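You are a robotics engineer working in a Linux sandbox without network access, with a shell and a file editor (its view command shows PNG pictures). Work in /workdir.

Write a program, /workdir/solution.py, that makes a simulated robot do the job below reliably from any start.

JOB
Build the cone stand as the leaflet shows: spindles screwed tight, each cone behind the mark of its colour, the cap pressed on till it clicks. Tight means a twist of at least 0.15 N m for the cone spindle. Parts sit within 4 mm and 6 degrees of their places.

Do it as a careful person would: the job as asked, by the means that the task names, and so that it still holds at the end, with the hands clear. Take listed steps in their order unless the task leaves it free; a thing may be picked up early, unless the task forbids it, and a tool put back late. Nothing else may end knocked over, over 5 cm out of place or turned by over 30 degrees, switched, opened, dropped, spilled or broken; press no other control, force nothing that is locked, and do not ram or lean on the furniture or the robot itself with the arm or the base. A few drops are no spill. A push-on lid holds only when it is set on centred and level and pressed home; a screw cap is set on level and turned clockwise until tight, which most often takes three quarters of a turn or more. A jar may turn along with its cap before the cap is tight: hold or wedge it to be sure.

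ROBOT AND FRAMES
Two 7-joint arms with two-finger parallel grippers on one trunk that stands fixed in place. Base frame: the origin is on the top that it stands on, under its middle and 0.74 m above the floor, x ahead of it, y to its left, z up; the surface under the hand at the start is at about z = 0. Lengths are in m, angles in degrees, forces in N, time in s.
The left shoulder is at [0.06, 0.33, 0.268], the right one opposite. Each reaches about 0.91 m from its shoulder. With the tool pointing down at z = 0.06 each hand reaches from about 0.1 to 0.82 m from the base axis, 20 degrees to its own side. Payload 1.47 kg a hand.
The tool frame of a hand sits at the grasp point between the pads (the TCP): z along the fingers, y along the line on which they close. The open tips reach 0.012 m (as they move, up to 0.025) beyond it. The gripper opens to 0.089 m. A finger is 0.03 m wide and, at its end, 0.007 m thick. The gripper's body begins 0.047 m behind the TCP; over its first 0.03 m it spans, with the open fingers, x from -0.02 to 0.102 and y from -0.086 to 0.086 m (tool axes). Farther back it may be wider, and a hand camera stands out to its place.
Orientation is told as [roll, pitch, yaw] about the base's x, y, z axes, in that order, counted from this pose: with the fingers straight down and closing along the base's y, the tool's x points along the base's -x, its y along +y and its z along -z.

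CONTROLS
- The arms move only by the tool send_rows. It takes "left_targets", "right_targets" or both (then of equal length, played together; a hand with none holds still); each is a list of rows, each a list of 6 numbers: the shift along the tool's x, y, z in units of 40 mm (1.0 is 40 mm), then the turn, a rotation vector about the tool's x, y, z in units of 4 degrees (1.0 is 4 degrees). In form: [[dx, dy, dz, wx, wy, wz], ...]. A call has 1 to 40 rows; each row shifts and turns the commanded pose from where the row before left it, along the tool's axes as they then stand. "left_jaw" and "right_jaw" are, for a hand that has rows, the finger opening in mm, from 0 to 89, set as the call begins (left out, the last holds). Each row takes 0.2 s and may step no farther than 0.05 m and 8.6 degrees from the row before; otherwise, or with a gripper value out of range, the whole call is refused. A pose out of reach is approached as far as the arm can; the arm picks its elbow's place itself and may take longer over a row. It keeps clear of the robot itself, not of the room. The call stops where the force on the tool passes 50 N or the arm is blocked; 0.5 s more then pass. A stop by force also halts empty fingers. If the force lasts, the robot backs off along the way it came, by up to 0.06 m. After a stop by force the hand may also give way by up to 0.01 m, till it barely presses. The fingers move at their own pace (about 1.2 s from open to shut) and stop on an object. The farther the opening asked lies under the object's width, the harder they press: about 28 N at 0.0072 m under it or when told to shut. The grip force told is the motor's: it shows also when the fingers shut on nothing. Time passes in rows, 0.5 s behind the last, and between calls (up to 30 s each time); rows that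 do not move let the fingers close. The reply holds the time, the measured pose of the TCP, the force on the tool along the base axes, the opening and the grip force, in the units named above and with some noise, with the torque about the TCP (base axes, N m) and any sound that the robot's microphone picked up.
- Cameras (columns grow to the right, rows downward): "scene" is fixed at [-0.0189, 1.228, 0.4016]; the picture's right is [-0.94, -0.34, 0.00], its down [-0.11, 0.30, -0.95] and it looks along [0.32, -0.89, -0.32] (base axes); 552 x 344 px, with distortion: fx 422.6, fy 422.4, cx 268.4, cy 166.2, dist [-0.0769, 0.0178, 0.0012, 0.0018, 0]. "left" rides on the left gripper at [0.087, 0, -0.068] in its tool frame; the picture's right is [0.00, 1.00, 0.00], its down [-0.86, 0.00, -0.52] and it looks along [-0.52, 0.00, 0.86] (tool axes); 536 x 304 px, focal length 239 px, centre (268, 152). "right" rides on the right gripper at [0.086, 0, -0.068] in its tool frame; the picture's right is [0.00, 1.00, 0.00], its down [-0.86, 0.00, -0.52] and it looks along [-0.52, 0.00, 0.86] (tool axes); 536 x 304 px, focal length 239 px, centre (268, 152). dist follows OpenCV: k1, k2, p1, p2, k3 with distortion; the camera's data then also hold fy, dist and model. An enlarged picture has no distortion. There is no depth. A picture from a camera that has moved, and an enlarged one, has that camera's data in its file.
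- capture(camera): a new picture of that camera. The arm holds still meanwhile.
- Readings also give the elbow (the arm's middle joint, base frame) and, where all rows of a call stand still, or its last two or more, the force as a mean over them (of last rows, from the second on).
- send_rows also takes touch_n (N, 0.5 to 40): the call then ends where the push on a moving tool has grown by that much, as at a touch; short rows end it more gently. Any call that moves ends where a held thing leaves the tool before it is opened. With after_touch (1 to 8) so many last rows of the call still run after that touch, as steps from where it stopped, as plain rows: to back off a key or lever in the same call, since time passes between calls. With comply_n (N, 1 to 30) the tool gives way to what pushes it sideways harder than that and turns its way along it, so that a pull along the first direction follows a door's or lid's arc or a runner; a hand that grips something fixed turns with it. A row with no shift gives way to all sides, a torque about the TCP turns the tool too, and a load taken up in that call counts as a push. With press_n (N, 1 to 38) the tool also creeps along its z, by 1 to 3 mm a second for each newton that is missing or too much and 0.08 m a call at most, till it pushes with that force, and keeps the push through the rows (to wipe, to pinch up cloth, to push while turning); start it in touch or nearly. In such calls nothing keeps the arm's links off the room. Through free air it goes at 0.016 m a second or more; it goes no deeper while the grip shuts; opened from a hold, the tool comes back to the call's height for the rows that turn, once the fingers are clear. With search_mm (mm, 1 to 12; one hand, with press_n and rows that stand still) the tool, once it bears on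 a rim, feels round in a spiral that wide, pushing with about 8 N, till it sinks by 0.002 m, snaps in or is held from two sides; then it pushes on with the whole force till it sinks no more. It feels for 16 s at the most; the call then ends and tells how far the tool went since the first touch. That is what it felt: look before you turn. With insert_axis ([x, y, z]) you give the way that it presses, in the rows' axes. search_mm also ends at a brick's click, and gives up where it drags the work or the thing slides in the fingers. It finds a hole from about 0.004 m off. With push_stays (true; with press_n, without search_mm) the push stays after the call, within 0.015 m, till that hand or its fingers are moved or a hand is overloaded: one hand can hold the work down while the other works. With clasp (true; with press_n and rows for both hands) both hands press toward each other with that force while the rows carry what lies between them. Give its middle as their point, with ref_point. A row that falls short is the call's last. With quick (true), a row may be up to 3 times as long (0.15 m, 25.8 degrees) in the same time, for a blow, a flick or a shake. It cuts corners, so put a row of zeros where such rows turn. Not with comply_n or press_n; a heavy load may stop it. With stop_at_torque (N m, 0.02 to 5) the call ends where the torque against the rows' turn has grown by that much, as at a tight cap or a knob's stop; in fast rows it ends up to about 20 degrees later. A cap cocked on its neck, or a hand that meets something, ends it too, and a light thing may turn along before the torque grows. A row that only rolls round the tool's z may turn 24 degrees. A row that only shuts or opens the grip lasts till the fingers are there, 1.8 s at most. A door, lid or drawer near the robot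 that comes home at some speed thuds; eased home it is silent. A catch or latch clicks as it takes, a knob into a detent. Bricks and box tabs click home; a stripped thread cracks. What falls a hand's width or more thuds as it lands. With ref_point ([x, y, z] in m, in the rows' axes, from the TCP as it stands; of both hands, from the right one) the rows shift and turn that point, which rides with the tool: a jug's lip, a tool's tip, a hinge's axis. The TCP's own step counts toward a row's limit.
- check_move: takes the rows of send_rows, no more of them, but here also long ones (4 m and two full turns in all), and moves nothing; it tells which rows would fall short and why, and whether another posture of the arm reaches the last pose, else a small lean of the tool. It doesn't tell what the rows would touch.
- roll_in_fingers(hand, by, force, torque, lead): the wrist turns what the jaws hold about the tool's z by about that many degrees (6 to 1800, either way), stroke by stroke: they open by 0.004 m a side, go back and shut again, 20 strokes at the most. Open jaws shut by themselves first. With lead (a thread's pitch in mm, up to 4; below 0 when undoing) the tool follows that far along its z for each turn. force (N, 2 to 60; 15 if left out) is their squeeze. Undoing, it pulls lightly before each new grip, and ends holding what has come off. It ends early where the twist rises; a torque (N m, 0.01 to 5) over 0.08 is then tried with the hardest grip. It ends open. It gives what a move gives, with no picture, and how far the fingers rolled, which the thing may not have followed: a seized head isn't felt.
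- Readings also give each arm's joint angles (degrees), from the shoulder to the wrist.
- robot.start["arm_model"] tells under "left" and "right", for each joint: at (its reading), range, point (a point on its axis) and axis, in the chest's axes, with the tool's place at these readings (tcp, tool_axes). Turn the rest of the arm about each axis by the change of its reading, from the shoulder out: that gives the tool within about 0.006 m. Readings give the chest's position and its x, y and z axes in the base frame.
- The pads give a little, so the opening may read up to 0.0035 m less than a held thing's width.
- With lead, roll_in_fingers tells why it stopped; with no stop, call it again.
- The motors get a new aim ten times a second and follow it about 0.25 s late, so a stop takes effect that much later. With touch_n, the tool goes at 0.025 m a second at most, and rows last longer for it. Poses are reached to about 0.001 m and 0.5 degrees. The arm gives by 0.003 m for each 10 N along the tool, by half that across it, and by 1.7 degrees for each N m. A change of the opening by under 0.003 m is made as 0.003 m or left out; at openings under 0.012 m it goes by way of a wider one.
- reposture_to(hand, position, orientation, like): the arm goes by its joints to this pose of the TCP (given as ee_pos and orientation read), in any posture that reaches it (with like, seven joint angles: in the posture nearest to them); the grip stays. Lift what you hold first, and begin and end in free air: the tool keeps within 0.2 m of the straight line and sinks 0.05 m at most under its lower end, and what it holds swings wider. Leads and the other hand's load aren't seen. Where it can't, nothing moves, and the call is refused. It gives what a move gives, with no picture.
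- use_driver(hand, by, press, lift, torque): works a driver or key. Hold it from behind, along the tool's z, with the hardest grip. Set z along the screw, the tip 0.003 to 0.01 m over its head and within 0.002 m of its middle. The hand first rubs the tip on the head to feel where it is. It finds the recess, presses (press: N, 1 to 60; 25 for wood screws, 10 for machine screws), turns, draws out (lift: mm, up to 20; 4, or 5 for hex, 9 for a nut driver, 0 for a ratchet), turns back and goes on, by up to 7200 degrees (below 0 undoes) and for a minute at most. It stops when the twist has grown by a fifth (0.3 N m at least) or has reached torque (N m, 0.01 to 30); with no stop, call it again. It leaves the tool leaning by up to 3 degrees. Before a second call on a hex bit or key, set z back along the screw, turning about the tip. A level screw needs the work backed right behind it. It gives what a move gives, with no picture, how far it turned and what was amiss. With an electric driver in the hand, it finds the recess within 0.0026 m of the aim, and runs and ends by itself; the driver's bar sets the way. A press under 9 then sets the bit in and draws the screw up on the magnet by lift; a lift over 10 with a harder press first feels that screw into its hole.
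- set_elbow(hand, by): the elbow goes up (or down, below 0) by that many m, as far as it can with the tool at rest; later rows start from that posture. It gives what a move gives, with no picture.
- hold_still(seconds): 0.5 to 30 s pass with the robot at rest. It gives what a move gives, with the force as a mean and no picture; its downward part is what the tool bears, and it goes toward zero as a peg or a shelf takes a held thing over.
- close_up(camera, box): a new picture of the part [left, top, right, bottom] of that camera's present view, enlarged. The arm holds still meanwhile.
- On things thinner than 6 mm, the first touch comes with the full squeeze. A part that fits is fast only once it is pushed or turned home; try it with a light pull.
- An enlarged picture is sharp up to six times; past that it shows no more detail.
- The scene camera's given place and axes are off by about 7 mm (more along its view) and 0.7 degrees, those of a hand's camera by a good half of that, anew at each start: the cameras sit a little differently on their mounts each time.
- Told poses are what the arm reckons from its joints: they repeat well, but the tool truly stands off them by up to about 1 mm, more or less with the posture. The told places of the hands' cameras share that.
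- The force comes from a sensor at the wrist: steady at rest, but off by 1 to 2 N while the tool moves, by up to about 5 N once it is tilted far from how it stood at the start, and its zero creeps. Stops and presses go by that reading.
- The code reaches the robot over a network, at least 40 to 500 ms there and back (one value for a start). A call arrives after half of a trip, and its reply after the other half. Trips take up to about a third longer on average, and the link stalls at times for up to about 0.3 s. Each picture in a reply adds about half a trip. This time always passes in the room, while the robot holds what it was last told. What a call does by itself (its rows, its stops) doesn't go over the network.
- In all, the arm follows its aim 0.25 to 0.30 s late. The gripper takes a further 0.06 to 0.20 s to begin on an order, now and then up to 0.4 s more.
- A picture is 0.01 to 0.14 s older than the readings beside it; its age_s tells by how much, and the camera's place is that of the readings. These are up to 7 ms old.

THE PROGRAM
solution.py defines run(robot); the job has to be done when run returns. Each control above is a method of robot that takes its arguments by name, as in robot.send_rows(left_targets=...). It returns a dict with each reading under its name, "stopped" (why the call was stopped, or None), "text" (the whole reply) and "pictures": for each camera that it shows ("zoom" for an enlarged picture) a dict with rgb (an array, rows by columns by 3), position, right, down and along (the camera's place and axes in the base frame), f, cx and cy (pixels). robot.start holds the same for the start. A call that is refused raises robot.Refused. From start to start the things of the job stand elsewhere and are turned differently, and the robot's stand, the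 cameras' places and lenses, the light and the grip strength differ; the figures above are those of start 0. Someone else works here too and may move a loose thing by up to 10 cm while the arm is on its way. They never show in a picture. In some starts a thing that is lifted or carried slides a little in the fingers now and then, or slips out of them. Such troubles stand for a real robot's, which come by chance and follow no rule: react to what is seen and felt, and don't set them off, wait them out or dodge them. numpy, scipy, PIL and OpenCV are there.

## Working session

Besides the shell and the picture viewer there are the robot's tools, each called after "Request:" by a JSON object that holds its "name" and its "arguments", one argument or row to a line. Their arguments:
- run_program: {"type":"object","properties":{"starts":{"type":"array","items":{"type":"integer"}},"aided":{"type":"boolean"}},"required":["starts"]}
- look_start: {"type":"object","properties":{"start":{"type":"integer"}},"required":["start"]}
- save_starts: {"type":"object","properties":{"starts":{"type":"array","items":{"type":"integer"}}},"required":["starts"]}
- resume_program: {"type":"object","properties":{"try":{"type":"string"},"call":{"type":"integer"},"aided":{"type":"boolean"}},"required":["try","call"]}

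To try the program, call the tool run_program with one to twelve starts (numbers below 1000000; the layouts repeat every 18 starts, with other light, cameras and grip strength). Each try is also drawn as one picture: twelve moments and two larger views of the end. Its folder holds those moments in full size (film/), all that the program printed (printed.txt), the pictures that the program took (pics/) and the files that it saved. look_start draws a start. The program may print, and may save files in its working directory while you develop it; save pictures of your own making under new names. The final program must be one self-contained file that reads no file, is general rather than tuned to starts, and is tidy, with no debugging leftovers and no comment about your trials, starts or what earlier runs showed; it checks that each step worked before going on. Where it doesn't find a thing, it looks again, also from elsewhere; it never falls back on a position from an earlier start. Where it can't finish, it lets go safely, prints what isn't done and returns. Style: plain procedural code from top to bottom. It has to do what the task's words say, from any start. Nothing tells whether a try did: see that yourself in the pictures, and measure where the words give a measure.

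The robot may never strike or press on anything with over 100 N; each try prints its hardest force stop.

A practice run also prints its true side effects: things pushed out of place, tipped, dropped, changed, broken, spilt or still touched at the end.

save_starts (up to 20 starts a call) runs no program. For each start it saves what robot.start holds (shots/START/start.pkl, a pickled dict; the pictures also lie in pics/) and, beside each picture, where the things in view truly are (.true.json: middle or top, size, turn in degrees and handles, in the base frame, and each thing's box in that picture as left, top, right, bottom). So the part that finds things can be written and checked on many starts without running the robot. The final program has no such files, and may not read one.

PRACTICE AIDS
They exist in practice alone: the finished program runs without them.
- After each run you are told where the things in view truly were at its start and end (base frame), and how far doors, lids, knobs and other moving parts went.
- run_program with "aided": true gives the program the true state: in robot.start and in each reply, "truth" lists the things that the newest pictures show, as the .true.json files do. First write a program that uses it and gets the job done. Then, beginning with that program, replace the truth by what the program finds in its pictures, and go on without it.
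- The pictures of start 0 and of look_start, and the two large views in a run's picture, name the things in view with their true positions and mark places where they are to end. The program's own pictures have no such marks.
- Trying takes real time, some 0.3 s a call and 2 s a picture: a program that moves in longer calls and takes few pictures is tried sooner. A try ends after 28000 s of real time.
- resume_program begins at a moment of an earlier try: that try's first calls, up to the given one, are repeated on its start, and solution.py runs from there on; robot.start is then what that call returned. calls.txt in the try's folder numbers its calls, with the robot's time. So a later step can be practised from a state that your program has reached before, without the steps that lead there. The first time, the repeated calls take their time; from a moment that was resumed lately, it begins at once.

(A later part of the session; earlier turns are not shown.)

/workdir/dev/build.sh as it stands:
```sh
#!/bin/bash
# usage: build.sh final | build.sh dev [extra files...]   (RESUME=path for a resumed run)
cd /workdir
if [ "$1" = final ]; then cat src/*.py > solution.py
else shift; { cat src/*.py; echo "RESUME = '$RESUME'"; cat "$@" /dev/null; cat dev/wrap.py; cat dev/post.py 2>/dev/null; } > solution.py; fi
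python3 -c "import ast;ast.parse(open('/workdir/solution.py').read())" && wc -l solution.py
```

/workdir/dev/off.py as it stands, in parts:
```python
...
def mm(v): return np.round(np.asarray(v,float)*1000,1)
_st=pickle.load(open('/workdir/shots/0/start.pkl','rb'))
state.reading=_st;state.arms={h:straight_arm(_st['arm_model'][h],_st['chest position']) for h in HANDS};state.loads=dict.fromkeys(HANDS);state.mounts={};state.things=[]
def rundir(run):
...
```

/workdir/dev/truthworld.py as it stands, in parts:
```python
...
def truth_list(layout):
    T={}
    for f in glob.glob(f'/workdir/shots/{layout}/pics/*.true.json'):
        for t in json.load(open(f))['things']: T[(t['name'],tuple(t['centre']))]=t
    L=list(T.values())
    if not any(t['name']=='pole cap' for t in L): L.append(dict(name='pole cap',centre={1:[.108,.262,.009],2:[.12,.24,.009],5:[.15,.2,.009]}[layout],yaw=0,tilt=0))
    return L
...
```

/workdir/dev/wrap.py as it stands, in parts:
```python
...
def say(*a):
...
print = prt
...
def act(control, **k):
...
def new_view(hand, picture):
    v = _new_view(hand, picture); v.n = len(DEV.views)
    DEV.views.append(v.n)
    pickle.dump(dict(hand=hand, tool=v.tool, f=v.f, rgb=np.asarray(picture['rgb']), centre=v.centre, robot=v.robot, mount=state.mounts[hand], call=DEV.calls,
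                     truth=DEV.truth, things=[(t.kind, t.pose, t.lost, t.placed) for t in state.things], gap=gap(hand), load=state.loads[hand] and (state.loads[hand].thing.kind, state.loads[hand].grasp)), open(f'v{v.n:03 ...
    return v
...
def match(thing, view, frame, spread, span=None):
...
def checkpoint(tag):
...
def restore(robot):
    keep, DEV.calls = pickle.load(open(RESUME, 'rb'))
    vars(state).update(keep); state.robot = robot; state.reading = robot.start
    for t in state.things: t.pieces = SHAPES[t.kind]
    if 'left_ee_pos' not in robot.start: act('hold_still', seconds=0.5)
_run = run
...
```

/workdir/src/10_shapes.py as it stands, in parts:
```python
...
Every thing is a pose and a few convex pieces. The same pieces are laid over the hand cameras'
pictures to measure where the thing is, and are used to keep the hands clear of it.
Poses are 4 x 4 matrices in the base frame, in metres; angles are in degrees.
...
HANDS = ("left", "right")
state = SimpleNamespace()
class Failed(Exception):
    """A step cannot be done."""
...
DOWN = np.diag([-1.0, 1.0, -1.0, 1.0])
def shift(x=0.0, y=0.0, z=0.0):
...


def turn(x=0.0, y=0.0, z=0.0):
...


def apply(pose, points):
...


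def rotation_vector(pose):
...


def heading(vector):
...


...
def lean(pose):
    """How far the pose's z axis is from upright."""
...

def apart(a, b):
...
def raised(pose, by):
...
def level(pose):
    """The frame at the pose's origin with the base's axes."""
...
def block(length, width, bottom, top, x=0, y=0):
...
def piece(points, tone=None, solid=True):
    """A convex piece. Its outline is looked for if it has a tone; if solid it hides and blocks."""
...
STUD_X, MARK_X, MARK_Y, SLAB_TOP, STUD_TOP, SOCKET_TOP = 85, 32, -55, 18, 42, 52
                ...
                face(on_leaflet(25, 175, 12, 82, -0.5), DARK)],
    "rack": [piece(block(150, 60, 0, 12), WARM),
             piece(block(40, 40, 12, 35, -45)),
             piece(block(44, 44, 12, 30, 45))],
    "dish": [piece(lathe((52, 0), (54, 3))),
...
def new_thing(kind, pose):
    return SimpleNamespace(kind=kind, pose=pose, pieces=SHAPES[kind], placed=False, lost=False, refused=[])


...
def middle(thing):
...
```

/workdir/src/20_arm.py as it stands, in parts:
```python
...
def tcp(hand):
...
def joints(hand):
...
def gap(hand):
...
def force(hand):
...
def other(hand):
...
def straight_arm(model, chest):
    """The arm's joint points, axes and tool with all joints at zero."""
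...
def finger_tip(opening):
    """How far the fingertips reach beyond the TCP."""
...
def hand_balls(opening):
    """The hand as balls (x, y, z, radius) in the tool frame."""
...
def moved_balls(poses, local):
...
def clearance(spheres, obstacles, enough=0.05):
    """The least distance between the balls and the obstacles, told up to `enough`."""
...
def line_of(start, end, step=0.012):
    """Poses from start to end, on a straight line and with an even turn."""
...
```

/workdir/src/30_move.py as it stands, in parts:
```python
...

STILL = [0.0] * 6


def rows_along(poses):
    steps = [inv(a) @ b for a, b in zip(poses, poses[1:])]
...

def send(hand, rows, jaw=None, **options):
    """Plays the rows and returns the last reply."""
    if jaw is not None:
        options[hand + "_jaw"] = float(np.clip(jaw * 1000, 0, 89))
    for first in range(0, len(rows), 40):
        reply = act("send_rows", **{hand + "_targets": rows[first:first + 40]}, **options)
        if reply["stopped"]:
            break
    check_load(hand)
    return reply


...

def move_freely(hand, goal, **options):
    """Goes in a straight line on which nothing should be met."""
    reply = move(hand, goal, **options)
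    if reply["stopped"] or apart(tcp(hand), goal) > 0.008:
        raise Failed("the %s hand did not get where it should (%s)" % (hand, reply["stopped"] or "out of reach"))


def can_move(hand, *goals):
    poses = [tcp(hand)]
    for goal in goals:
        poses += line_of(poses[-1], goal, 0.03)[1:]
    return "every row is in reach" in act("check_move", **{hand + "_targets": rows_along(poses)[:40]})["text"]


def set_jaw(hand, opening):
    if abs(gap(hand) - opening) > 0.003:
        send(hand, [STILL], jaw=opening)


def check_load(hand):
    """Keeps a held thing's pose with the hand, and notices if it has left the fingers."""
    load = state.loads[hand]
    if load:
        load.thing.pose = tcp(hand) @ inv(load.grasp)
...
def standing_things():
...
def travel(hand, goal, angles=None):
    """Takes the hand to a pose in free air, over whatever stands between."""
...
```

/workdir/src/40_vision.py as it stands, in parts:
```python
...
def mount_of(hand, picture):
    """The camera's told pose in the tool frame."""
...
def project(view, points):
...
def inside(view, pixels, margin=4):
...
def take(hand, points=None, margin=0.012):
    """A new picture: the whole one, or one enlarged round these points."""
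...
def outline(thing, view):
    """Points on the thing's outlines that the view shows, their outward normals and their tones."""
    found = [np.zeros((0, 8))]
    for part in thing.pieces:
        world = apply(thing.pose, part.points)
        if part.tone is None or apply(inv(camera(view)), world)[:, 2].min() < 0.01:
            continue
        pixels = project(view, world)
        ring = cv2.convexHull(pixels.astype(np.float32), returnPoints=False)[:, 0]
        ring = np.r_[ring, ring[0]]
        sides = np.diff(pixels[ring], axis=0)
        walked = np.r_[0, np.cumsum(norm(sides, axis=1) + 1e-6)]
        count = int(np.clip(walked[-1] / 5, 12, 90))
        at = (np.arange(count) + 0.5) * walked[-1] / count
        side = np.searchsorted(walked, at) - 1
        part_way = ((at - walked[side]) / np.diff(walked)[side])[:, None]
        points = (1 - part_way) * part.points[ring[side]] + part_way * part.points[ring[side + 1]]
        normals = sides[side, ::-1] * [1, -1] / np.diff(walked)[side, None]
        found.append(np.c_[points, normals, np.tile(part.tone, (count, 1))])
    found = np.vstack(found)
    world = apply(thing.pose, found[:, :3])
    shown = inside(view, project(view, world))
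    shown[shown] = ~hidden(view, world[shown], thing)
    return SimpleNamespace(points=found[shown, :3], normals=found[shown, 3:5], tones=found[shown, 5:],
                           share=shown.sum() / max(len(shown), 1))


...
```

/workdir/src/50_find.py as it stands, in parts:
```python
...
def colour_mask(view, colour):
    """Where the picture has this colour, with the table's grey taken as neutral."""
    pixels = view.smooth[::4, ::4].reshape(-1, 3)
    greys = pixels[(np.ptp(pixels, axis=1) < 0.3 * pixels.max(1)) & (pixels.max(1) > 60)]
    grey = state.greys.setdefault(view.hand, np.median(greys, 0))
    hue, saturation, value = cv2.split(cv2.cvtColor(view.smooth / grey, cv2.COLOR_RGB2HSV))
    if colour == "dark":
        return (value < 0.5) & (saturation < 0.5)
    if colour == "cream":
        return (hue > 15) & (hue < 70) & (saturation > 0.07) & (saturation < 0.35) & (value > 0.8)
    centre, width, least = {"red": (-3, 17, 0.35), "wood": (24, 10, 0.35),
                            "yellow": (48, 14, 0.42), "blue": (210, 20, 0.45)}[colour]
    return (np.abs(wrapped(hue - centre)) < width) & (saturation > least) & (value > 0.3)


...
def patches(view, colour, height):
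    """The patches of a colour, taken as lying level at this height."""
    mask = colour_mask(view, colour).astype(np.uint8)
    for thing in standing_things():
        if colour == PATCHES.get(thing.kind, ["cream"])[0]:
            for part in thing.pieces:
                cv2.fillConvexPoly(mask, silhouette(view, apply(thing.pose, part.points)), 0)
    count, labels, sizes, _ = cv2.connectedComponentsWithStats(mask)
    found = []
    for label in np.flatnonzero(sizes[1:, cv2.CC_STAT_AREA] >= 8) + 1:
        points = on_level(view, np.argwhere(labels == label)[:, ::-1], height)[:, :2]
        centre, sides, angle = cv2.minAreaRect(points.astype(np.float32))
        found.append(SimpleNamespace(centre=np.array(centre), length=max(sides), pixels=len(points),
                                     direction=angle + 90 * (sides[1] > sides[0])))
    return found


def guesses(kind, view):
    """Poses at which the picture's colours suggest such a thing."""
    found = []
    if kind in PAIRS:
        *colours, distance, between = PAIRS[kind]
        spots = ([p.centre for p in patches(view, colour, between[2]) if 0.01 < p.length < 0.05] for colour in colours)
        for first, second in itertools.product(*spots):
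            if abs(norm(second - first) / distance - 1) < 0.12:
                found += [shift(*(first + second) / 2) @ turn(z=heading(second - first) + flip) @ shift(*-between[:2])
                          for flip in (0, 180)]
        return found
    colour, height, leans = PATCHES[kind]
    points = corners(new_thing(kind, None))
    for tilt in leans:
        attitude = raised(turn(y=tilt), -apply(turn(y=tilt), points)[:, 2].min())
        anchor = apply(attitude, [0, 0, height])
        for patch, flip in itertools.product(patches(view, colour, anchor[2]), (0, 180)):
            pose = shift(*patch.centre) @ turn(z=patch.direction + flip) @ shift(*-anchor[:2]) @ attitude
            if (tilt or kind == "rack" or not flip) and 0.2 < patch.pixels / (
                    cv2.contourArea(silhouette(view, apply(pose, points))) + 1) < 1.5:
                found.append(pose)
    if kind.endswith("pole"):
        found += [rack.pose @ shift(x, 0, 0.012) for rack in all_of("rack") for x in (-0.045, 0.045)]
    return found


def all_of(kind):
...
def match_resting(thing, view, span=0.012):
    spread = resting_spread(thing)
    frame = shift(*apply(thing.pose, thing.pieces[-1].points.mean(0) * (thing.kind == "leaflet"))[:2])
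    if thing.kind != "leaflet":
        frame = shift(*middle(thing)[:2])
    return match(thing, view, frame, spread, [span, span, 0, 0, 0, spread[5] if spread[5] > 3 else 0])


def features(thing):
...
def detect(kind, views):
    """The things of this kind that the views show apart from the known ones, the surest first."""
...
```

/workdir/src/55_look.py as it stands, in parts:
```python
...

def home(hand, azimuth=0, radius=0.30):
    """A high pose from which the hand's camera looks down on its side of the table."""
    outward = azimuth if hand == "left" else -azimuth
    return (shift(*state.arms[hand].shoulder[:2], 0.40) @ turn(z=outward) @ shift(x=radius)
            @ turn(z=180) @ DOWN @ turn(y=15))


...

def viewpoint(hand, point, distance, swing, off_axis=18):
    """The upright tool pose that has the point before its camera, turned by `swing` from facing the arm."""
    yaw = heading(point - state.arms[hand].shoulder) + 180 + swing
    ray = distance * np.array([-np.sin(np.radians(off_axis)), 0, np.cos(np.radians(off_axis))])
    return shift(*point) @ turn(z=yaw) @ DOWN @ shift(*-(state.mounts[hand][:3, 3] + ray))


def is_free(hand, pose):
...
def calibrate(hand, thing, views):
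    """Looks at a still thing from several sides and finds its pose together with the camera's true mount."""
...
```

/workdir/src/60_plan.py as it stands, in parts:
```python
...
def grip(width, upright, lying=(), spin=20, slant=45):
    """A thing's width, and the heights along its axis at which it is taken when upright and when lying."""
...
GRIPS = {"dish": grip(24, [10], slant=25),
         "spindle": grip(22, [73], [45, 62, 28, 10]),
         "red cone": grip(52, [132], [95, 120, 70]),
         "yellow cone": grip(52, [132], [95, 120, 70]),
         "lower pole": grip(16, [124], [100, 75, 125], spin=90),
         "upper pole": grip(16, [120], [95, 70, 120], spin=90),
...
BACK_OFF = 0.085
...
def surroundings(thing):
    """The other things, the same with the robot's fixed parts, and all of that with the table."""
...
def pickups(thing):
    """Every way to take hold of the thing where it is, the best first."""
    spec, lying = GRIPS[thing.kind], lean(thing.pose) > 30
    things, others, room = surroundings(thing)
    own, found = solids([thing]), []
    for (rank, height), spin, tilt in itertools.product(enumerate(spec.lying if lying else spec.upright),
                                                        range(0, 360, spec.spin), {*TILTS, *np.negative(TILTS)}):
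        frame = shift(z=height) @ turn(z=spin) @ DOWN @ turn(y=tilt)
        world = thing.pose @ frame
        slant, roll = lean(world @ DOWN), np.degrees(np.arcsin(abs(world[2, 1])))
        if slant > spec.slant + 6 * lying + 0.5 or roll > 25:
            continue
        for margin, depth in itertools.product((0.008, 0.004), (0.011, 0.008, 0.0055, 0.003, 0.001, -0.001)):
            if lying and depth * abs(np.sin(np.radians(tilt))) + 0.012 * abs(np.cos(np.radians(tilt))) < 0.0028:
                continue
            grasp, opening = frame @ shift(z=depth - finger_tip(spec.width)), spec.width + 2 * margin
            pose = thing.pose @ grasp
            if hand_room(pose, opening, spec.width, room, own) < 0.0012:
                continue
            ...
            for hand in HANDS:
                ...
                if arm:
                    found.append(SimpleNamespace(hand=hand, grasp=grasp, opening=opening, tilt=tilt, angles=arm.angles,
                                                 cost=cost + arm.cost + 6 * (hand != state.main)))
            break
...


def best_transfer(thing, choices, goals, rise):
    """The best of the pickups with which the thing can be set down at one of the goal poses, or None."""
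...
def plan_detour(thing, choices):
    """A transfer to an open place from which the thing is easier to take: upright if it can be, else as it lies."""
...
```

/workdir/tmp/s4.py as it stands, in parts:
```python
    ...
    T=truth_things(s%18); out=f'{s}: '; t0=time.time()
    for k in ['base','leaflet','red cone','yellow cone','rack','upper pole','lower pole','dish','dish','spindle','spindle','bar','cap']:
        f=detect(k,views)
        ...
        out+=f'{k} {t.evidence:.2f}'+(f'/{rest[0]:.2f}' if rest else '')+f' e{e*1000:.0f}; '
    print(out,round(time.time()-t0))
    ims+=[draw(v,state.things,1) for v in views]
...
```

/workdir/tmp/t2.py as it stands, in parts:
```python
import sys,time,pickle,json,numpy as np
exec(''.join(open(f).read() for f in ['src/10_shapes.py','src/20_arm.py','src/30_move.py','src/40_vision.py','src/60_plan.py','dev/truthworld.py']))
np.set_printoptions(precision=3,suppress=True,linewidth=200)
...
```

```bash
cd /workdir && python3 - <<'E'
s=open('src/50_find.py').read()
s=s.replace('''    frame = shift(*apply(thing.pose, thing.pieces[-1].points.mean(0) * (thing.kind == "leaflet"))[:2])
    if thing.kind != "leaflet":
        frame = shift(*middle(thing)[:2])
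''','''    frame = shift(*features(thing).mean(0)[:2])
''')
open('src/50_find.py','w').write(s)
s=open('src/40_vision.py').read()
s=s.replace("np.clip(walked[-1] / 5, 12, 90)","np.clip(walked[-1] / 5, 20, 90)")
open('src/40_vision.py','w').write(s)
E
python3 tmp/s4.py "[35,32,19,25,21,23,26,27,29,31,34]"
```

```text
35: base 0.89 e5; leaflet 0.94 e2; red cone 0.71 e6; yellow cone 0.86 e5; rack 0.83/0.51 e4; upper pole 0.56/0.52 e3; lower pole 0.72 e3; dish 0.86 e5; dish 0.81 e4; spindle 0.84/0.52 e3; spindle 0.70 e7; bar NONE; cap 0.63 e3;  13
32: base 0.91 e7; leaflet 0.94 e9; red cone 0.59 e11; yellow cone 0.63 e5; rack 0.73 e11; upper pole 0.58 e10; lower pole 0.69 e12; dish 0.93 e6; dish 0.87 e4; spindle 0.69 e9; spindle 0.63 e11; bar 0.72 e10; cap 0.58 e9;  13
19: base 0.87 e10; leaflet 0.82 e3; red cone 0.83/0.50 e6; yellow cone 0.83 e7; rack 0.78 e7; upper pole 0.57/0.46 e6; lower pole 0.83 e6; dish 0.82 e5; dish 0.78 e8; spindle 0.81/0.49 e6; spindle 0.80 e7; bar 0.71 e6; cap 0.78 e8;  15
25: base 0.88 e8; leaflet 0.95/0.95 e9000; red cone 0.71 e2; yellow cone 0.73 e8; rack 0.78 e3; upper pole 0.71/0.57 e1; lower pole 0.73/0.58 e3; dish 0.93 e9; dish 0.85 e8; spindle 0.84/0.49 e5; spindle 0.74 e4; bar 0.81 e3; cap 0.62 e9;  13
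21: base 0.87 e2; leaflet 0.94 e5; red cone 0.68 e3; yellow cone 0.68 e2; rack 0.77 e5; upper pole 0.54 e2; lower pole 0.82 e4; dish 0.91/0.48 e2; dish 0.82/0.48 e1; spindle 0.76/0.53 e8; spindle 0.71/0.53 e3; bar 0.64 e8; cap 0.71 e4;  13
23: base 0.89 e1; leaflet 0.95 e3; red cone 0.76 e2; yellow cone 0.83 e4; rack 0.69 e2; upper pole 0.64/0.47 e4; lower pole 0.73/0.45 e3; dish 0.93 e2; dish 0.87 e4; spindle 0.81/0.53 e1; spindle 0.79/0.53 e1; bar 0.78 e4; cap 0.63/0.62 e88;  13
26: base 0.87 e1; leaflet 0.84 e8; red cone 0.77 e3; yellow cone 0.83 e3; rack 0.81 e1; upper pole 0.54/0.49 e0; lower pole 0.65/0.46 e225; dish 0.80 e2; dish 0.56 e3; spindle 0.86/0.51 e2; spindle 0.81 e2; bar 0.74 e2; cap 0.70 e2;  14
27: base 0.90 e7; leaflet 0.89/0.51 e6; red cone 0.80 e5; yellow cone 0.90 e6; rack 0.82/0.65 e7; upper pole 0.69/0.53 e5; lower pole 0.73/0.46 e5; dish 0.93 e9; dish 0.85 e9; spindle 0.93/0.55 e7; spindle 0.87 e7; bar 0.70 e8; cap 0.83 e7;  16
29: base 0.88 e1; leaflet 0.65 e10; red cone 0.84 e3; yellow cone 0.88 e2; rack 0.81/0.63 e4; upper pole 0.64/0.49 e3; lower pole 0.72 e3; dish 0.86 e2; dish 0.79 e3; spindle 0.86 e3; spindle 0.76 e3; bar 0.74 e10; cap 0.95 e3;  16
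31: base 0.88 e4; leaflet 0.87 e7; red cone 0.84 e8; yellow cone 0.88 e2; rack 0.77 e4; upper pole 0.58/0.56 e3; lower pole 0.74 e3; dish 0.88 e9; dish 0.85 e10; spindle 0.89/0.53 e4; spindle 0.88/0.51 e7; bar 0.63 e10; cap 0.93 e3;  15
34: base 0.83 e3; leaflet 0.95 e3; red cone 0.66 e6; yellow cone 0.71 e7; rack 0.70 e4; upper pole 0.63 e3; lower pole 0.76 e7; dish 0.93 e6; dish 0.84 e7; spindle 0.86/0.53 e1; spindle 0.68/0.49 e1; bar 0.65 e3; cap 0.67 e3;  12
```

View /workdir/tmp/a.png

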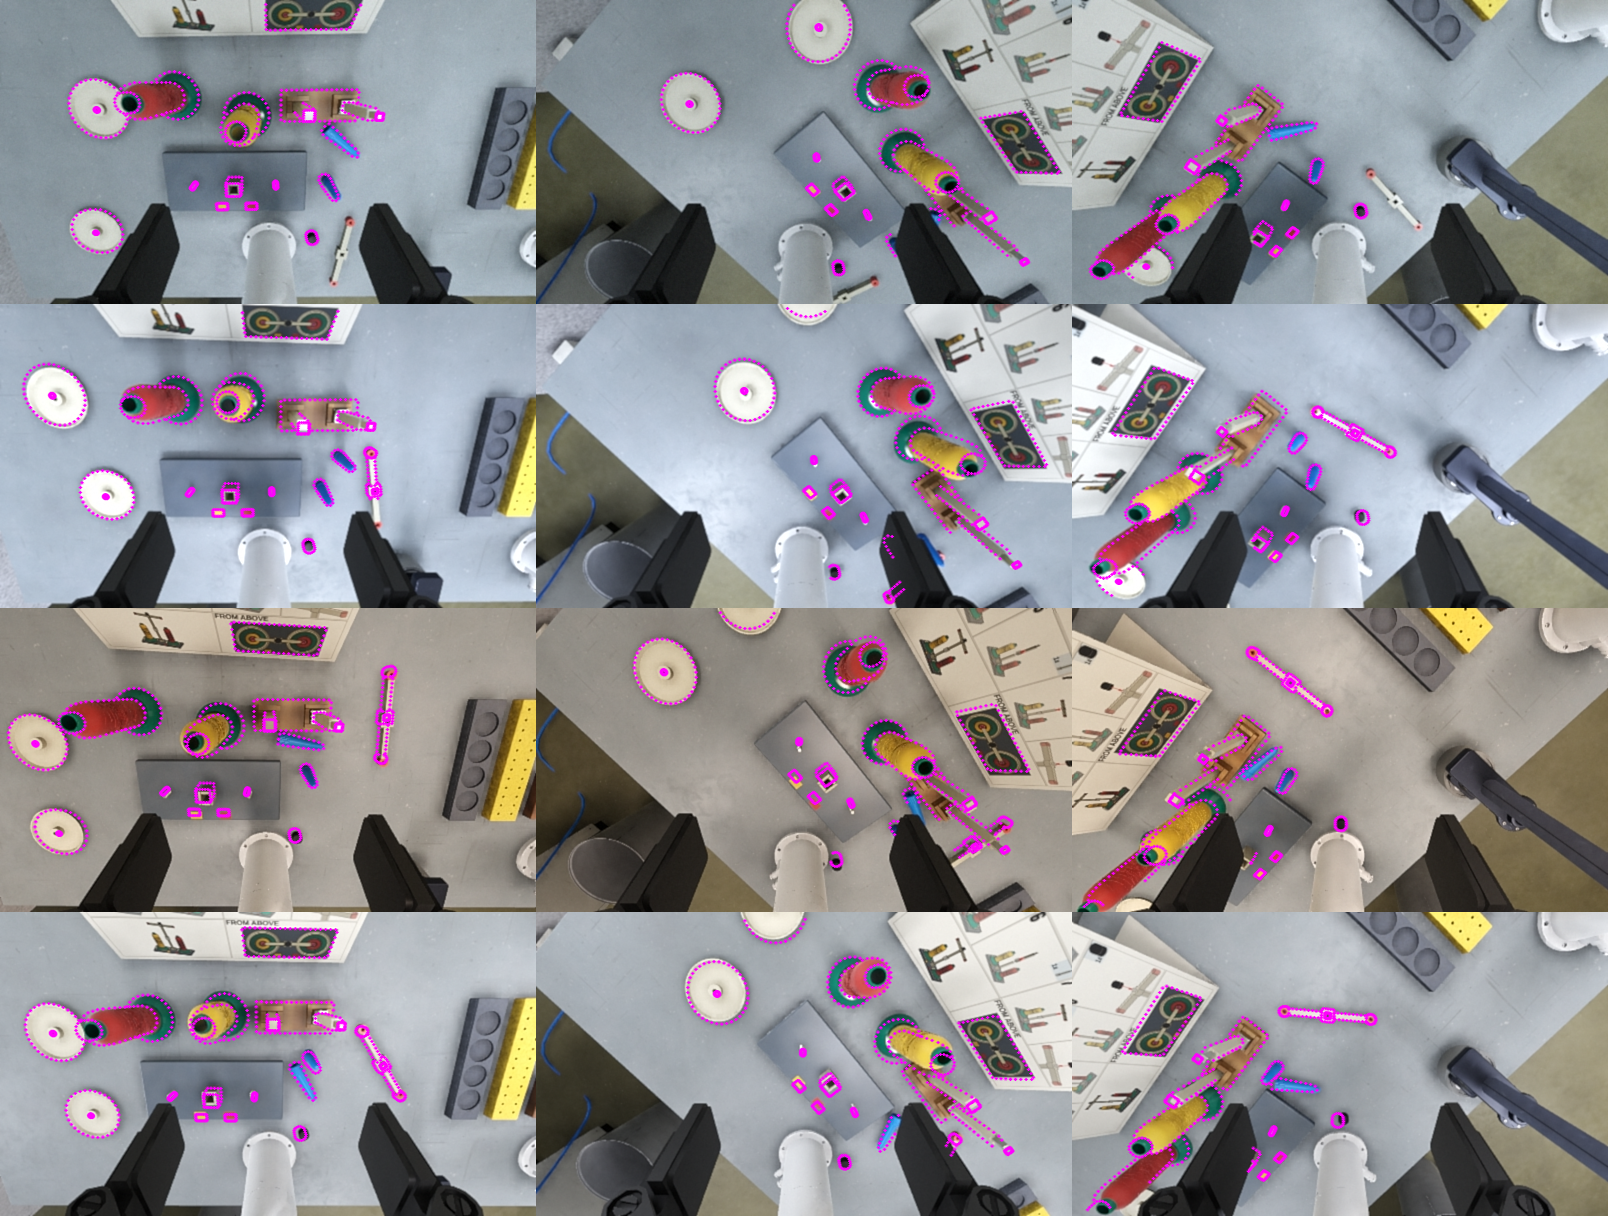

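```bash
cd /workdir && python3 - <<'E'
s=open('src/50_find.py').read()
s=s.replace("sizes[1:, cv2.CC_STAT_AREA] >= 8","sizes[1:, cv2.CC_STAT_AREA] >= 5").replace('"red": (-3, 17, 0.35)','"red": (-3, 17, 0.3)').replace("0.01 < p.length < 0.05","0.006 < p.length < 0.05")
open('src/50_find.py','w').write(s)
s=open('src/10_shapes.py').read()
s=s.replace("piece(block(40, 40, 12, 35, -45)),\n             piece(block(44, 44, 12, 30, 45))","piece(block(44, 44, 12, 33, -45)),\n             piece(block(44, 44, 12, 33, 45))")
open('src/10_shapes.py','w').write(s)
s=open('tmp/s4.py').read()
s=s.replace("'rack','upper pole','lower pole','dish','dish','spindle','spindle','bar','cap'","'rack','dish','dish','bar','lower pole','upper pole','spindle','spindle','cap'")
s=s.replace("    print(out,","    print([(mm(middle(u)),round(u.evidence,2)) for u in f])\n    print(out,")
open('tmp/s4.py','w').write(s)
E
python3 tmp/s4.py "[23,35,26,31]"
```

```text
[(array([ 69.8, 236.9,   9. ]), np.float64(0.63)), (array([ 74.4, 238.6,   9. ]), np.float64(0.62)), (array([ 71.7, 242.4,   9. ]), np.float64(0.6))]
23: base 0.89 e1; leaflet 0.95 e3; red cone 0.76 e5; yellow cone 0.83 e4; rack 0.69 e2; dish 0.93 e2; dish 0.87 e4; bar 0.78 e4; lower pole 0.74 e3; upper pole 0.64 e4; spindle 0.81/0.52 e1; spindle 0.79/0.52 e1; cap 0.63/0.62 e88;  15
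[(array([ 79.2, 231. ,   9. ]), np.float64(0.63)), (array([ 78.9, 228.9,   9. ]), np.float64(0.62)), (array([ 80.1, 231.8,   9. ]), np.float64(0.62))]
35: base 0.89 e5; leaflet 0.94 e2; red cone 0.70 e4; yellow cone 0.86 e5; rack 0.83/0.54 e4; dish 0.84 e4; dish 0.81 e4; bar 0.67 e6; lower pole 0.72 e3; upper pole 0.57 e3; spindle 0.84/0.52 e3; spindle 0.70 e7; cap 0.63 e3;  15
[(array([ 110.5, -259. ,    9. ]), np.float64(0.7)), (array([ 108.6, -260.9,    9. ]), np.float64(0.7)), (array([ 107.5, -260.8,    9. ]), np.float64(0.7))]
26: base 0.87 e1; leaflet 0.84 e3; red cone 0.77 e3; yellow cone 0.83 e3; rack 0.81 e1; dish 0.80 e2; dish 0.57 e3; bar 0.74 e2; lower pole 0.64 e1; upper pole 0.54 e0; spindle 0.86/0.51 e2; spindle 0.81 e2; cap 0.70 e2;  14
[(array([289.3, 234.1,   9. ]), np.float64(0.93)), (array([290. , 236.1,   9. ]), np.float64(0.93))]
31: base 0.88 e7; leaflet 0.87 e7; red cone 0.84 e8; yellow cone 0.88 e2; rack 0.77 e4; dish 0.88 e9; dish 0.85 e10; bar 0.64 e7; lower pole 0.74 e3; upper pole 0.58/0.56 e3; spindle 0.89/0.53 e4; spindle 0.88/0.51 e7; cap 0.93 e3;  16
```

```bash
cd /workdir && sed -i 's/{1:\[.108,.262,.009\],2:\[.12,.24,.009\],5:\[.15,.2,.009\]}/{1:[.109,.260,.009],2:[.12,.24,.009],5:[.069,.237,.009]}/' dev/truthworld.py && python3 - <<'E'
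s=open('src/30_move.py').read()
a=s.index('def send('); b=s.index('def move_freely')
s=s[:a]+'''def send(hand, goals, jaw=None, **options):
    """Takes the hand through the poses, one row each, and returns the last reply."""
    if jaw is not None:
        options[hand + "_jaw"] = float(np.clip(jaw * 1000, 0, 89))
    for first in range(0, len(goals), 40):
        part = goals[first:first + 40]
        reply = act("send_rows", **{hand + "_targets": rows_along([state.aims[hand]] + part)}, **options)
        is_free_of_load = norm(force(hand)) < 2
        state.aims[hand] = part[-1]
        if reply["stopped"] or (is_free_of_load and apart(tcp(hand), part[-1]) > 0.003):
            state.aims[hand] = tcp(hand)
            break
    check_load(hand)
    return reply


def move(hand, goal, step=0.04, **options):
    """Goes in a straight line."""
    return send(hand, line_of(state.aims[hand], goal, step)[1:], **options)


'''+s[b:]
s=s.replace('''STILL = [0.0] * 6


''','')
s=s.replace('''def can_move(hand, *goals):
    poses = [tcp(hand)]''','''def move_exactly(hand, goal):
    """Goes to a near pose, and anew from just above it while friction leaves the hand off to one side."""
    aim = goal
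    for lift in (0, 0.003, 0.004, 0.003):
        send(hand, [raised(aim, lift)] * (2 if lift else 0) + line_of(raised(aim, lift) if lift else state.aims[hand], aim, 0.012)[1:])
        miss = (goal - tcp(hand))[:2, 3]
        if not 0.0003 < norm(miss) < 0.002:
            break
        aim = shift(*0.8 * miss) @ aim


def can_move(hand, *goals):
    poses = [tcp(hand)]''')
s=s.replace('''    if abs(gap(hand) - opening) > 0.003:
        send(hand, [STILL], jaw=opening)
''','''    if abs(gap(hand) - opening) > 0.003:
        send(hand, [state.aims[hand]], jaw=opening)


def steady_force(hand):
    act("hold_still", seconds=0.5)
    return force(hand)
''')
s=s.replace('''        check_load(hand)
        if reply["stopped"]:
            raise Failed("the %s arm''','''        state.aims[hand] = tcp(hand) if reply["stopped"] else last
        check_load(hand)
        if reply["stopped"]:
            raise Failed("the %s arm''')
open('src/30_move.py','w').write(s)

s=open('src/55_look.py').read()
a=s.index('def home('); b=s.index('def viewpoint')
s=s[:a]+'''def home(hand, azimuth, radius):
    """A high pose, in this direction from the shoulder, from which the camera looks down on the table."""
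    return (shift(*state.arms[hand].shoulder[:2], 0.40) @ turn(z=azimuth) @ shift(x=radius)
            @ turn(z=180) @ DOWN @ turn(y=15))


def bearing(hand, point):
    return heading(point - state.arms[hand].shoulder)


def look_from(hand, pose):
    travel(hand, pose)
    return take(hand)


def overlooks(hand, point):
    """Free poses from which the point is seen from above, each from another side."""
    radius = norm((point - state.arms[hand].shoulder)[:2])
    poses = (home(hand, bearing(hand, point) + swing, np.clip(radius + beyond, 0.22, 0.45))
             for swing, beyond in ((0, 0.03), (-30, 0.08), (30, 0.08), (0, -0.1), (-60, 0), (60, 0), (0, 0.2)))
    return (pose for pose in poses if is_free(hand, pose))


def find(kind, point, views):
    """Finds a thing of this kind in the views, to which more from round the point are added while it is in doubt."""
    found = detect(kind, views)
    for pose in overlooks(state.main, point):
        if found and (len(views) > 1 or found[0].evidence > 0.7):
            break
        views.append(look_from(state.main, pose))
        found = detect(kind, views)
    if not found:
        raise Failed("no %s is to be seen" % kind)
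    return found[0]


def find_again(thing):
    thing.lost = True
    put(thing, find(thing.kind, middle(thing), []).pose)
    thing.lost = False


def put(thing, pose):
    """Gives the thing a new pose, and takes along what is built on it."""
    for rider in state.things:
        if rider.carrier is thing:
            put(rider, pose @ inv(thing.pose) @ rider.pose)
    thing.pose = pose


def notice_changes(view):
    """Follows the loose things that the view shows to have been moved. Tells whether there were any."""
    changed = False
    for thing in standing_things():
        if thing.kind in GRIPS and not thing.carrier:
            sighting = match_resting(new_thing(thing.kind, thing.pose), view, 0.006)
            if sighting.share > 0.5 and sighting.support < 0.35:
                thing.lost = True
                found = [t for t in detect(thing.kind, [view]) if 0.01 < norm(middle(t) - middle(thing)) < 0.13]
                thing.lost = False
                if found and found[0].evidence > 0.6:
                    thing.pose, changed = found[0].pose, True
    return changed


'''+s[b:]
s+='''def park(hand):
    """Draws the hand in, turned away from the work as far as the room allows."""
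    away = 1 if hand == "left" else -1
    for azimuth in (70, 35, 0, -35):
        pose = home(hand, away * azimuth, 0.2)
        way = [home(hand, a, 0.2) for a in np.linspace(bearing(hand, tcp(hand)[:3, 3]), away * azimuth, 6)]
        if all(is_free(hand, pose) for pose in way):
            return travel(hand, pose)


def find_base():
    """Looks down with both hands, first from the directions in which they stand."""
    views, first = [], {hand: bearing(hand, tcp(hand)[:3, 3]) for hand in HANDS}
    for hand in HANDS:
        move_freely(hand, raised(tcp(hand), max(0, 0.40 - tcp(hand)[2, 3])))
    for part, radius in ((1, 0.27), (0.5, 0.24), (0, 0.24), (1, 0.33)):
        views += [look_from(hand, home(hand, part * first[hand], radius)) for hand in HANDS]
        found = detect("base", views)
        if found and found[0].evidence > 0.6:
            return found[0]
    raise Failed("no base is to be seen")


def survey():
    """Finds the kit, chooses the hand that builds, and measures how its camera sits."""
    base = state.base = find_base()
    state.things.append(base)
    hand = state.main = min(HANDS, key=lambda h: norm(middle(base) - state.arms[h].shoulder))
    idle = other(hand)
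    travel(idle, home(idle, bearing(idle, tcp(idle)[:3, 3]), 0.2))

    views, behind = [], apply(base.pose, [0, 0.14, 0])
    leaflet = find("leaflet", behind, views)
    backdrop = shift(*leaflet.pose[:2, 3]) @ turn(z=heading(base.pose[:, 0]))
    state.things += [leaflet, new_thing("backdrop", backdrop)]
    park(idle)
    for side in (-0.26, 0.28):
        views += [look_from(hand, pose) for pose in itertools.islice(overlooks(hand, apply(base.pose, [side, 0.03, 0])), 1)]
    for kind in ("red cone", "yellow cone", "rack", "dish", "dish", "bar",
                 "lower pole", "upper pole", "spindle", "spindle", "cap"):
        state.things.append(find(kind, behind, views))
    state.area = ConvexHull([middle(thing)[:2] for thing in state.things if thing.kind in GRIPS])

    calibrate(hand, base, [(0.33, 0, 15), (0.3, 80, 25), (0.3, -80, 25), (0.2, -50, 15), (0.2, 0, 25), (0.2, 50, 15)])
    for thing in state.things[1:]:
        if thing.kind != "backdrop":
            match_resting(thing, max(views, key=lambda view: outline(thing, view).share))
    state.red_side = red_side(base, views)


def red_side(base, views):
    """On which side of the base's middle its red mark lies: -1 or 1."""
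    votes = 0
    for view, side in itertools.product(views, (-1, 1)):
        pixel = project(view, apply(base.pose, np.array([side * MARK_X, MARK_Y, SLAB_TOP]) / 1000))
        if inside(view, pixel):
            x, y = pixel.round().astype(int)
            votes += side * (int(colour_mask(view, "red")[y, x]) - int(colour_mask(view, "yellow")[y, x]))
    if not votes:
        raise Failed("the colours of the marks could not be told")
    return np.sign(votes)


'''
open('src/55_look.py','w').write(s)
s=open('src/10_shapes.py').read()
s=s.replace('''    "rack": [''','''    "backdrop": [piece(block(3000, 200, 0, 1000, y=210))],
    "rack": [''')
s=s.replace("placed=False, lost=False","carrier=None, lost=False")
open('src/10_shapes.py','w').write(s)
s=open('src/60_plan.py').read()
s=s.replace('"lower pole": grip(16, [124],','"lower pole": grip(16, [126, 138],')
open('src/60_plan.py','w').write(s)
s=open('dev/wrap.py').read()
s=s.replace("t.placed)","bool(t.carrier))")
open('dev/wrap.py','w').write(s)
E
cat > src/70_handle.py <<'E'
# ---------------------------------------------------------------- taking and setting down

def look_at(hand, thing, span):
    """Measures a resting thing anew. If it is not where it was, it counts as lost."""
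    before = thing.pose
    sighting = match_resting(thing, take(hand, features(thing)), span)
    if sighting.shown < 20:
        thing.pose = before
    elif sighting.support < 0.4:
        thing.pose, thing.lost = before, True
        raise Failed("the %s is not where it was" % thing.kind)


def pick(thing, pickup):
    """Takes hold of the thing, looking at it again on the way down, and lifts it clear."""
    hand, planned = pickup.hand, middle(thing)
    travel(hand, thing.pose @ pickup.grasp @ shift(z=-BACK_OFF), pickup.angles)
    set_jaw(hand, pickup.opening)
    if notice_changes(take(hand)):
        raise Failed("something has been moved")
    look_at(hand, thing, 0.012)
    if norm(middle(thing) - planned) > 0.005:
        raise Failed("the %s has shifted" % thing.kind)
    if not can_move(hand, thing.pose @ pickup.grasp):
        thing.refused.append(thing.pose @ pickup.grasp)
        raise Failed("the arm cannot come at the %s that way" % thing.kind)

    state.retreats[hand] = tcp(hand)
    for back, step in ((0.045, 0.02), (0, 0.003)):
        goal = thing.pose @ pickup.grasp @ shift(z=-back)
        if move(hand, goal, step, touch_n=5)["stopped"] or apart(tcp(hand), goal) > 0.003:
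            thing.refused.append(thing.pose @ pickup.grasp)
            raise Failed("the fingers met something on the way to the %s" % thing.kind)
        seen = thing.pose
        look_at(hand, thing, 0.004)
        if not back and apart(seen, thing.pose) > 0.002:
            move(hand, thing.pose @ pickup.grasp, 0.002, touch_n=5)
    set_jaw(hand, 0)
    if abs(gap(hand) - GRIPS[thing.kind].width) > 0.006:
        set_jaw(hand, pickup.opening)
        thing.lost = True
        raise Failed("the fingers did not close on the %s" % thing.kind)

    grasp = inv(thing.pose) @ tcp(hand)
    grasp = grasp @ shift(y=apply(inv(grasp), [0, 0, pickup.height])[1])
    state.loads[hand] = SimpleNamespace(thing=thing, grasp=grasp, width=gap(hand), opening=pickup.opening)
    state.retreats[hand] = None
    if move(hand, raised(tcp(hand), 0.04), 0.005, touch_n=15)["stopped"]:
        raise Failed("the %s does not come up freely" % thing.kind)


def measure_load(hand):
    """Finds how the held thing sits between the fingers now."""
    load = state.loads[hand]
    thing, before = load.thing, load.thing.pose
    pads = tcp(hand) @ shift(z=finger_tip(gap(hand)) - 0.008)
    view = take(hand, features(thing), 0.015)
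    for scale in (1, 3):
        thing.pose = before
        spread, span = np.array([[0.002, 0.0003, 0.002, 1, 3, 1], [0.006, 0, 0.006, 0, 8, 0]]) * [scale, 1, scale, 1, scale, 1]
        if match(thing, view, pads, spread, span).support > 0.5:
            load.grasp = inv(thing.pose) @ tcp(hand)
            return
    thing.pose = before
    raise Failed("the %s cannot be made out between the fingers" % thing.kind)


def lower(hand, by, push=3):
    """Goes down, slowly at the end, till it has come that far or pushes with that force. Tells which."""
    start = state.aims[hand]
    depths = np.r_[np.arange(0.003, by - 0.006, 0.003), np.arange(by, max(0, by - 0.0075), -0.001)[::-1]]
    return bool(send(hand, [raised(start, -depth) for depth in np.sort(depths)], touch_n=push)["stopped"])


def let_go(hand):
    load, state.loads[hand] = state.loads[hand], None
    set_jaw(hand, load.opening)
    state.retreats[hand] = tcp(hand) @ shift(z=-BACK_OFF)


def retreat(hand):
    """Draws the open fingers back from what lies between them."""
    pose, state.retreats[hand] = state.retreats[hand], None
    if pose is not None:
        move_freely(hand, pose, step=0.015)


def set_down(hand, plan):
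    """Sets the held thing on a bare place of the table."""
    load = state.loads[hand]
    thing = load.thing
    travel(hand, raised(plan.goal @ load.grasp, plan.rise), plan.angles)
    measure_load(hand)
    move_freely(hand, raised(plan.goal @ load.grasp, 0.006), step=0.01)
    lower(hand, 0.006)
    lower(hand, 0.004, 2)
    thing.pose = shift(*(thing.pose - plan.goal)[:2, 3]) @ plan.goal
    let_go(hand)
    retreat(hand)
    look_at(hand, thing, 0.012)


E
cat > src/80_job.py <<'E'
# ---------------------------------------------------------------- the steps

def fit(carrier, height, entry):
    """What a part sits on, at which height, and how far above that it first meets it (in mm)."""
    return SimpleNamespace(carrier=carrier, height=height / 1000, entry=entry / 1000)


FITS = {"dish": fit("base", SLAB_TOP, 24), "spindle": fit("base", 32, 10),
        "red cone": fit("base", 21, 106), "yellow cone": fit("base", 21, 106),
        "lower pole": fit("base", SLAB_TOP, 34), "upper pole": fit("lower pole", 126, 24),
        "bar": fit("upper pole", 140, 24), "cap": fit("bar", 16, 8)}
LOOK_HEIGHT = 0.045


def carrier_of(kind):
    return all_of(FITS[kind].carrier)[0]


def place_of(kind, side):
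    """The pose that the part is to have, with its x axis along the base."""
    carrier = carrier_of(kind).pose
    quarter = 90 * round(heading((inv(carrier) @ state.base.pose)[:, 0]) / 90)
    return carrier @ turn(z=quarter) @ shift(side * STUD_X / 1000, 0, FITS[kind].height)


def measure_carrier(hand, kind):
    """Measures anew what the held part is to sit on."""
    carrier = carrier_of(kind)
    before, points = carrier.pose, features(carrier)
    if carrier is state.base:
        frame, spread = before, [0.002, 0.002, 0, 0, 0, 0.7]
    else:
        frame, spread = state.base.pose @ shift(z=0.035), [0.0005, 0.0005, 0.0005, 0.7, 0.7, 2]
    view = take(hand, points[points[:, 2] > points[:, 2].max() - 0.06], 0.025)
    sighting = match(carrier, view, frame, spread, [0.006, 0.006, 0, 0, 0, 0])
    measured, carrier.pose = carrier.pose, before
    if sighting.shown >= 30 and sighting.support < 0.4:
        state.base.lost = True
        raise Failed("the %s is not where it was" % carrier.kind)
    if sighting.shown >= 30:
        put(carrier, measured)


def hops():
    """Sideways offsets at which to try for a hole, in widening rings."""
    return [np.zeros(2)] + [radius * np.array([np.cos(a), np.sin(a)])
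                            for radius, count in ((0.001, 6), (0.002, 10), (0.003, 14))
                            for a in np.linspace(0, 2 * np.pi, count, endpoint=False)]


def insert(hand, goal, entry):
    """Lowers the held part into its place; where it meets a rim it is lifted and tried a little aside."""
    load = state.loads[hand]
    thing = load.thing
    for offset in hops():
        move_exactly(hand, shift(*offset, entry + 0.003) @ goal @ load.grasp)
        rest = steady_force(hand)
        if not lower(hand, 0.0075) or thing.pose[2, 3] < goal[2, 3] + entry - 0.003:
            break
        say('   rim', mm(offset), 'left', mm(thing.pose[2, 3] - goal[2, 3]), (steady_force(hand) - rest).round(1))
        move(hand, raised(tcp(hand), 0.003))
    else:
        raise Failed("the %s does not go into its place" % thing.kind)
    for _ in range(8):
        left = thing.pose[2, 3] - goal[2, 3]
        lower(hand, max(left, 0) + 0.002, 4)
        push = steady_force(hand) - rest
        say('   in', 'left', mm(thing.pose[2, 3] - goal[2, 3]), push.round(1))
        if thing.pose[2, 3] - goal[2, 3] < 0.002:
            return
        move(hand, shift(*np.clip(push[:2] / 3000, -0.001, 0.001), 0.001) @ tcp(hand))
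    raise Failed("the %s jams above its place" % thing.kind)


def plan_part(kind, side):
    """Takes hold of a part of this kind so that it can go to its place, setting it up anew if need be."""
    spins = range(0, 360, GRIPS[kind].spin)
    for _ in range(3):
        goals = [place_of(kind, side) @ turn(z=spin) for spin in spins]
        options = [(thing, pickups(thing)) for thing in all_of(kind) if not thing.carrier]
        plans = [(best_transfer(thing, [c for c in choices if c.hand == state.main and (kind != "spindle" or c.tilt == 0)],
                                goals, FITS[kind].entry + LOOK_HEIGHT), thing) for thing, choices in options]
        plans = [pair for pair in plans if pair[0]]
        if plans:
            plan, thing = min(plans, key=lambda pair: pair[0].cost)
            plan.spin = inv(place_of(kind, side)) @ plan.goal
            say('PLAN', kind, side, 'tilt', plan.pickup.tilt, 'cost', round(plan.cost, 1), plan.pickup.angles.round(), plan.angles.round())
            pick(thing, plan.pickup)
            return plan
        thing, choices = min(options, key=lambda pair: pair[1][0].cost if pair[1] else np.inf)
        plan = plan_detour(thing, choices)
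        if not plan:
            break
        say('DETOUR', kind, 'tilt', plan.pickup.tilt, plan.pickup.hand, 'cost', round(plan.cost, 1), mm(plan.goal[:3, 3]), round(lean(plan.goal)), plan.pickup.angles.round(), plan.angles.round())
        pick(thing, plan.pickup)
        set_down(plan.pickup.hand, plan)
    raise Failed("there is no way to take the %s" % kind)


def build_in(kind, side):
    hand, spec = state.main, FITS[kind]
    plan = plan_part(kind, side)
    load = state.loads[hand]
    thing = load.thing
    travel(hand, raised(plan.goal @ load.grasp, plan.rise), plan.angles)
    measure_load(hand)
    measure_carrier(hand, kind)
    goal = place_of(kind, side) @ plan.spin
    checkpoint('above ' + kind)
    if kind == "spindle":
        screw_on(hand, goal)
    else:
        insert(hand, goal, spec.entry)
    say('   seated', kind, mm(thing.pose[:3, 3]), 'goal', mm(goal[:3, 3]))
    let_go(hand)
    retreat(hand)
    thing.pose, thing.carrier = goal, carrier_of(kind)
    probe = new_thing(kind, goal)
    thing.lost = True
    match(probe, take(hand, features(thing)), goal, [0.001, 0.001, 0.004, 1, 1, 2 * (GRIPS[kind].spin >= 90)], [0.002, 0.002, 0.008, 0, 0, 0])
    thing.lost = False
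    if kind == "cap":
        press_cap(hand, thing)


def screw_on(hand, goal):
    load = state.loads[hand]
    thing = load.thing
    move_exactly(hand, raised(goal, 0.013) @ load.grasp)
    rest = steady_force(hand)
    lower(hand, 0.008, 4)
    say('   on stud', mm(thing.pose[:3, 3]), (steady_force(hand) - rest).round(1))
    checkpoint('on stud')
    centre = shift(*goal[:2, 3], tcp(hand)[2, 3]) @ turn(z=heading(-tcp(hand)[:, 0])) @ DOWN
    room = surroundings(thing)[2]
    ends = []
    for sign in (-1, 1):
        angle = 0
        while abs(angle) < 110 and abs(joints(hand)[6] + angle) < 150 and clearance(moved_balls(centre @ turn(z=angle + sign * 10), hand_balls(0.03)), room) > 0.012:
            angle += sign * 10
        ends.append(angle)
    say('   stroke', ends)
    state.loads[hand] = None
    total, at = 0, 0
    for stroke in range(24):
        angles = np.linspace(at, ends[1], int(abs(ends[1] - at) / (23 if total < 1500 else 8)) + 2)
        reply = send(hand, [centre @ turn(z=a) @ shift(z=(a - at) * 0.00125 / 360) for a in angles[1:]], stop_at_torque=0.1)
        now = rotation_vector(inv(centre) @ tcp(hand))[2]
        total += now - at
        say('   total', round(total), joints(hand).round())
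        if reply["stopped"]:
            for k in range(12):
                act("hold_still", seconds=0.5)
                if abs(state.reading[hand + "_moment"][2]) > 0.25:
                    break
                send(hand, [state.aims[hand] @ turn(z=3)])
            break
        set_jaw(hand, 0.028)
        send(hand, [centre @ turn(z=a) for a in np.linspace(now, ends[0], int(abs(now - ends[0]) / 23) + 2)[1:]])
        at = ends[0]
        set_jaw(hand, 0)
    state.loads[hand] = load


def press_cap(hand, cap):
    pose = level(cap.pose) @ turn(z=heading(-tcp(hand)[:, 0])) @ shift(z=0.018 + finger_tip(0) + 0.012) @ DOWN
    set_jaw(hand, 0)
    move_freely(hand, pose, step=0.015)
    checkpoint('over cap')
    lower(hand, 0.013, 2)
    for k in range(14):
        send(hand, [raised(state.aims[hand], -0.001)])
        if steady_force(hand)[2] > 32:
            break
    move_freely(hand, raised(tcp(hand), 0.06))
    take(hand, features(cap), 0.04)


def begin(robot):
    vars(state).clear()
    state.robot, state.reading, state.things, state.greys = robot, robot.start, [], {}
    state.loads, state.retreats = dict.fromkeys(HANDS), dict.fromkeys(HANDS)
    state.aims = {hand: tcp(hand) for hand in HANDS}
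    state.arms = {hand: straight_arm(robot.start["arm_model"][hand], robot.start["chest position"]) for hand in HANDS}
    state.mounts = {hand: mount_of(hand, robot.start["pictures"][hand]) for hand in HANDS}
    state.lenses = {hand: new_view(hand, robot.start["pictures"][hand]) for hand in HANDS}


def build():
    while state.steps:
        kind, side = state.steps[0]
        for attempt in range(4):
            try:
                for thing in state.things:
                    if thing.lost:
                        find_again(thing)
                build_in(kind, side)
                break
            except Failed as trouble:
                print("%s: %s" % (kind, trouble))
                if state.loads[state.main] or attempt == 3:
                    raise
                for hand in HANDS:
                    retreat(hand)
        state.steps.pop(0)
        checkpoint('done ' + kind)


def run(robot):
    begin(robot)
    survey()
    state.steps = [("dish", -1), ("dish", 1), ("spindle", -1), ("spindle", 1), ("yellow cone", -state.red_side),
                   ("red cone", state.red_side), ("lower pole", 0), ("upper pole", 0), ("bar", 0), ("cap", 0)]
    checkpoint('surveyed')
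    build()
E
sed -i 's/opening=opening, tilt=tilt, angles=arm.angles,/opening=opening, tilt=tilt, height=height, angles=arm.angles,/' src/60_plan.py
cat > dev/r1.py <<'E'
def resumed(): build()
E
dev/build.sh dev dev/r1.py
```

```text
1559 solution.py
```

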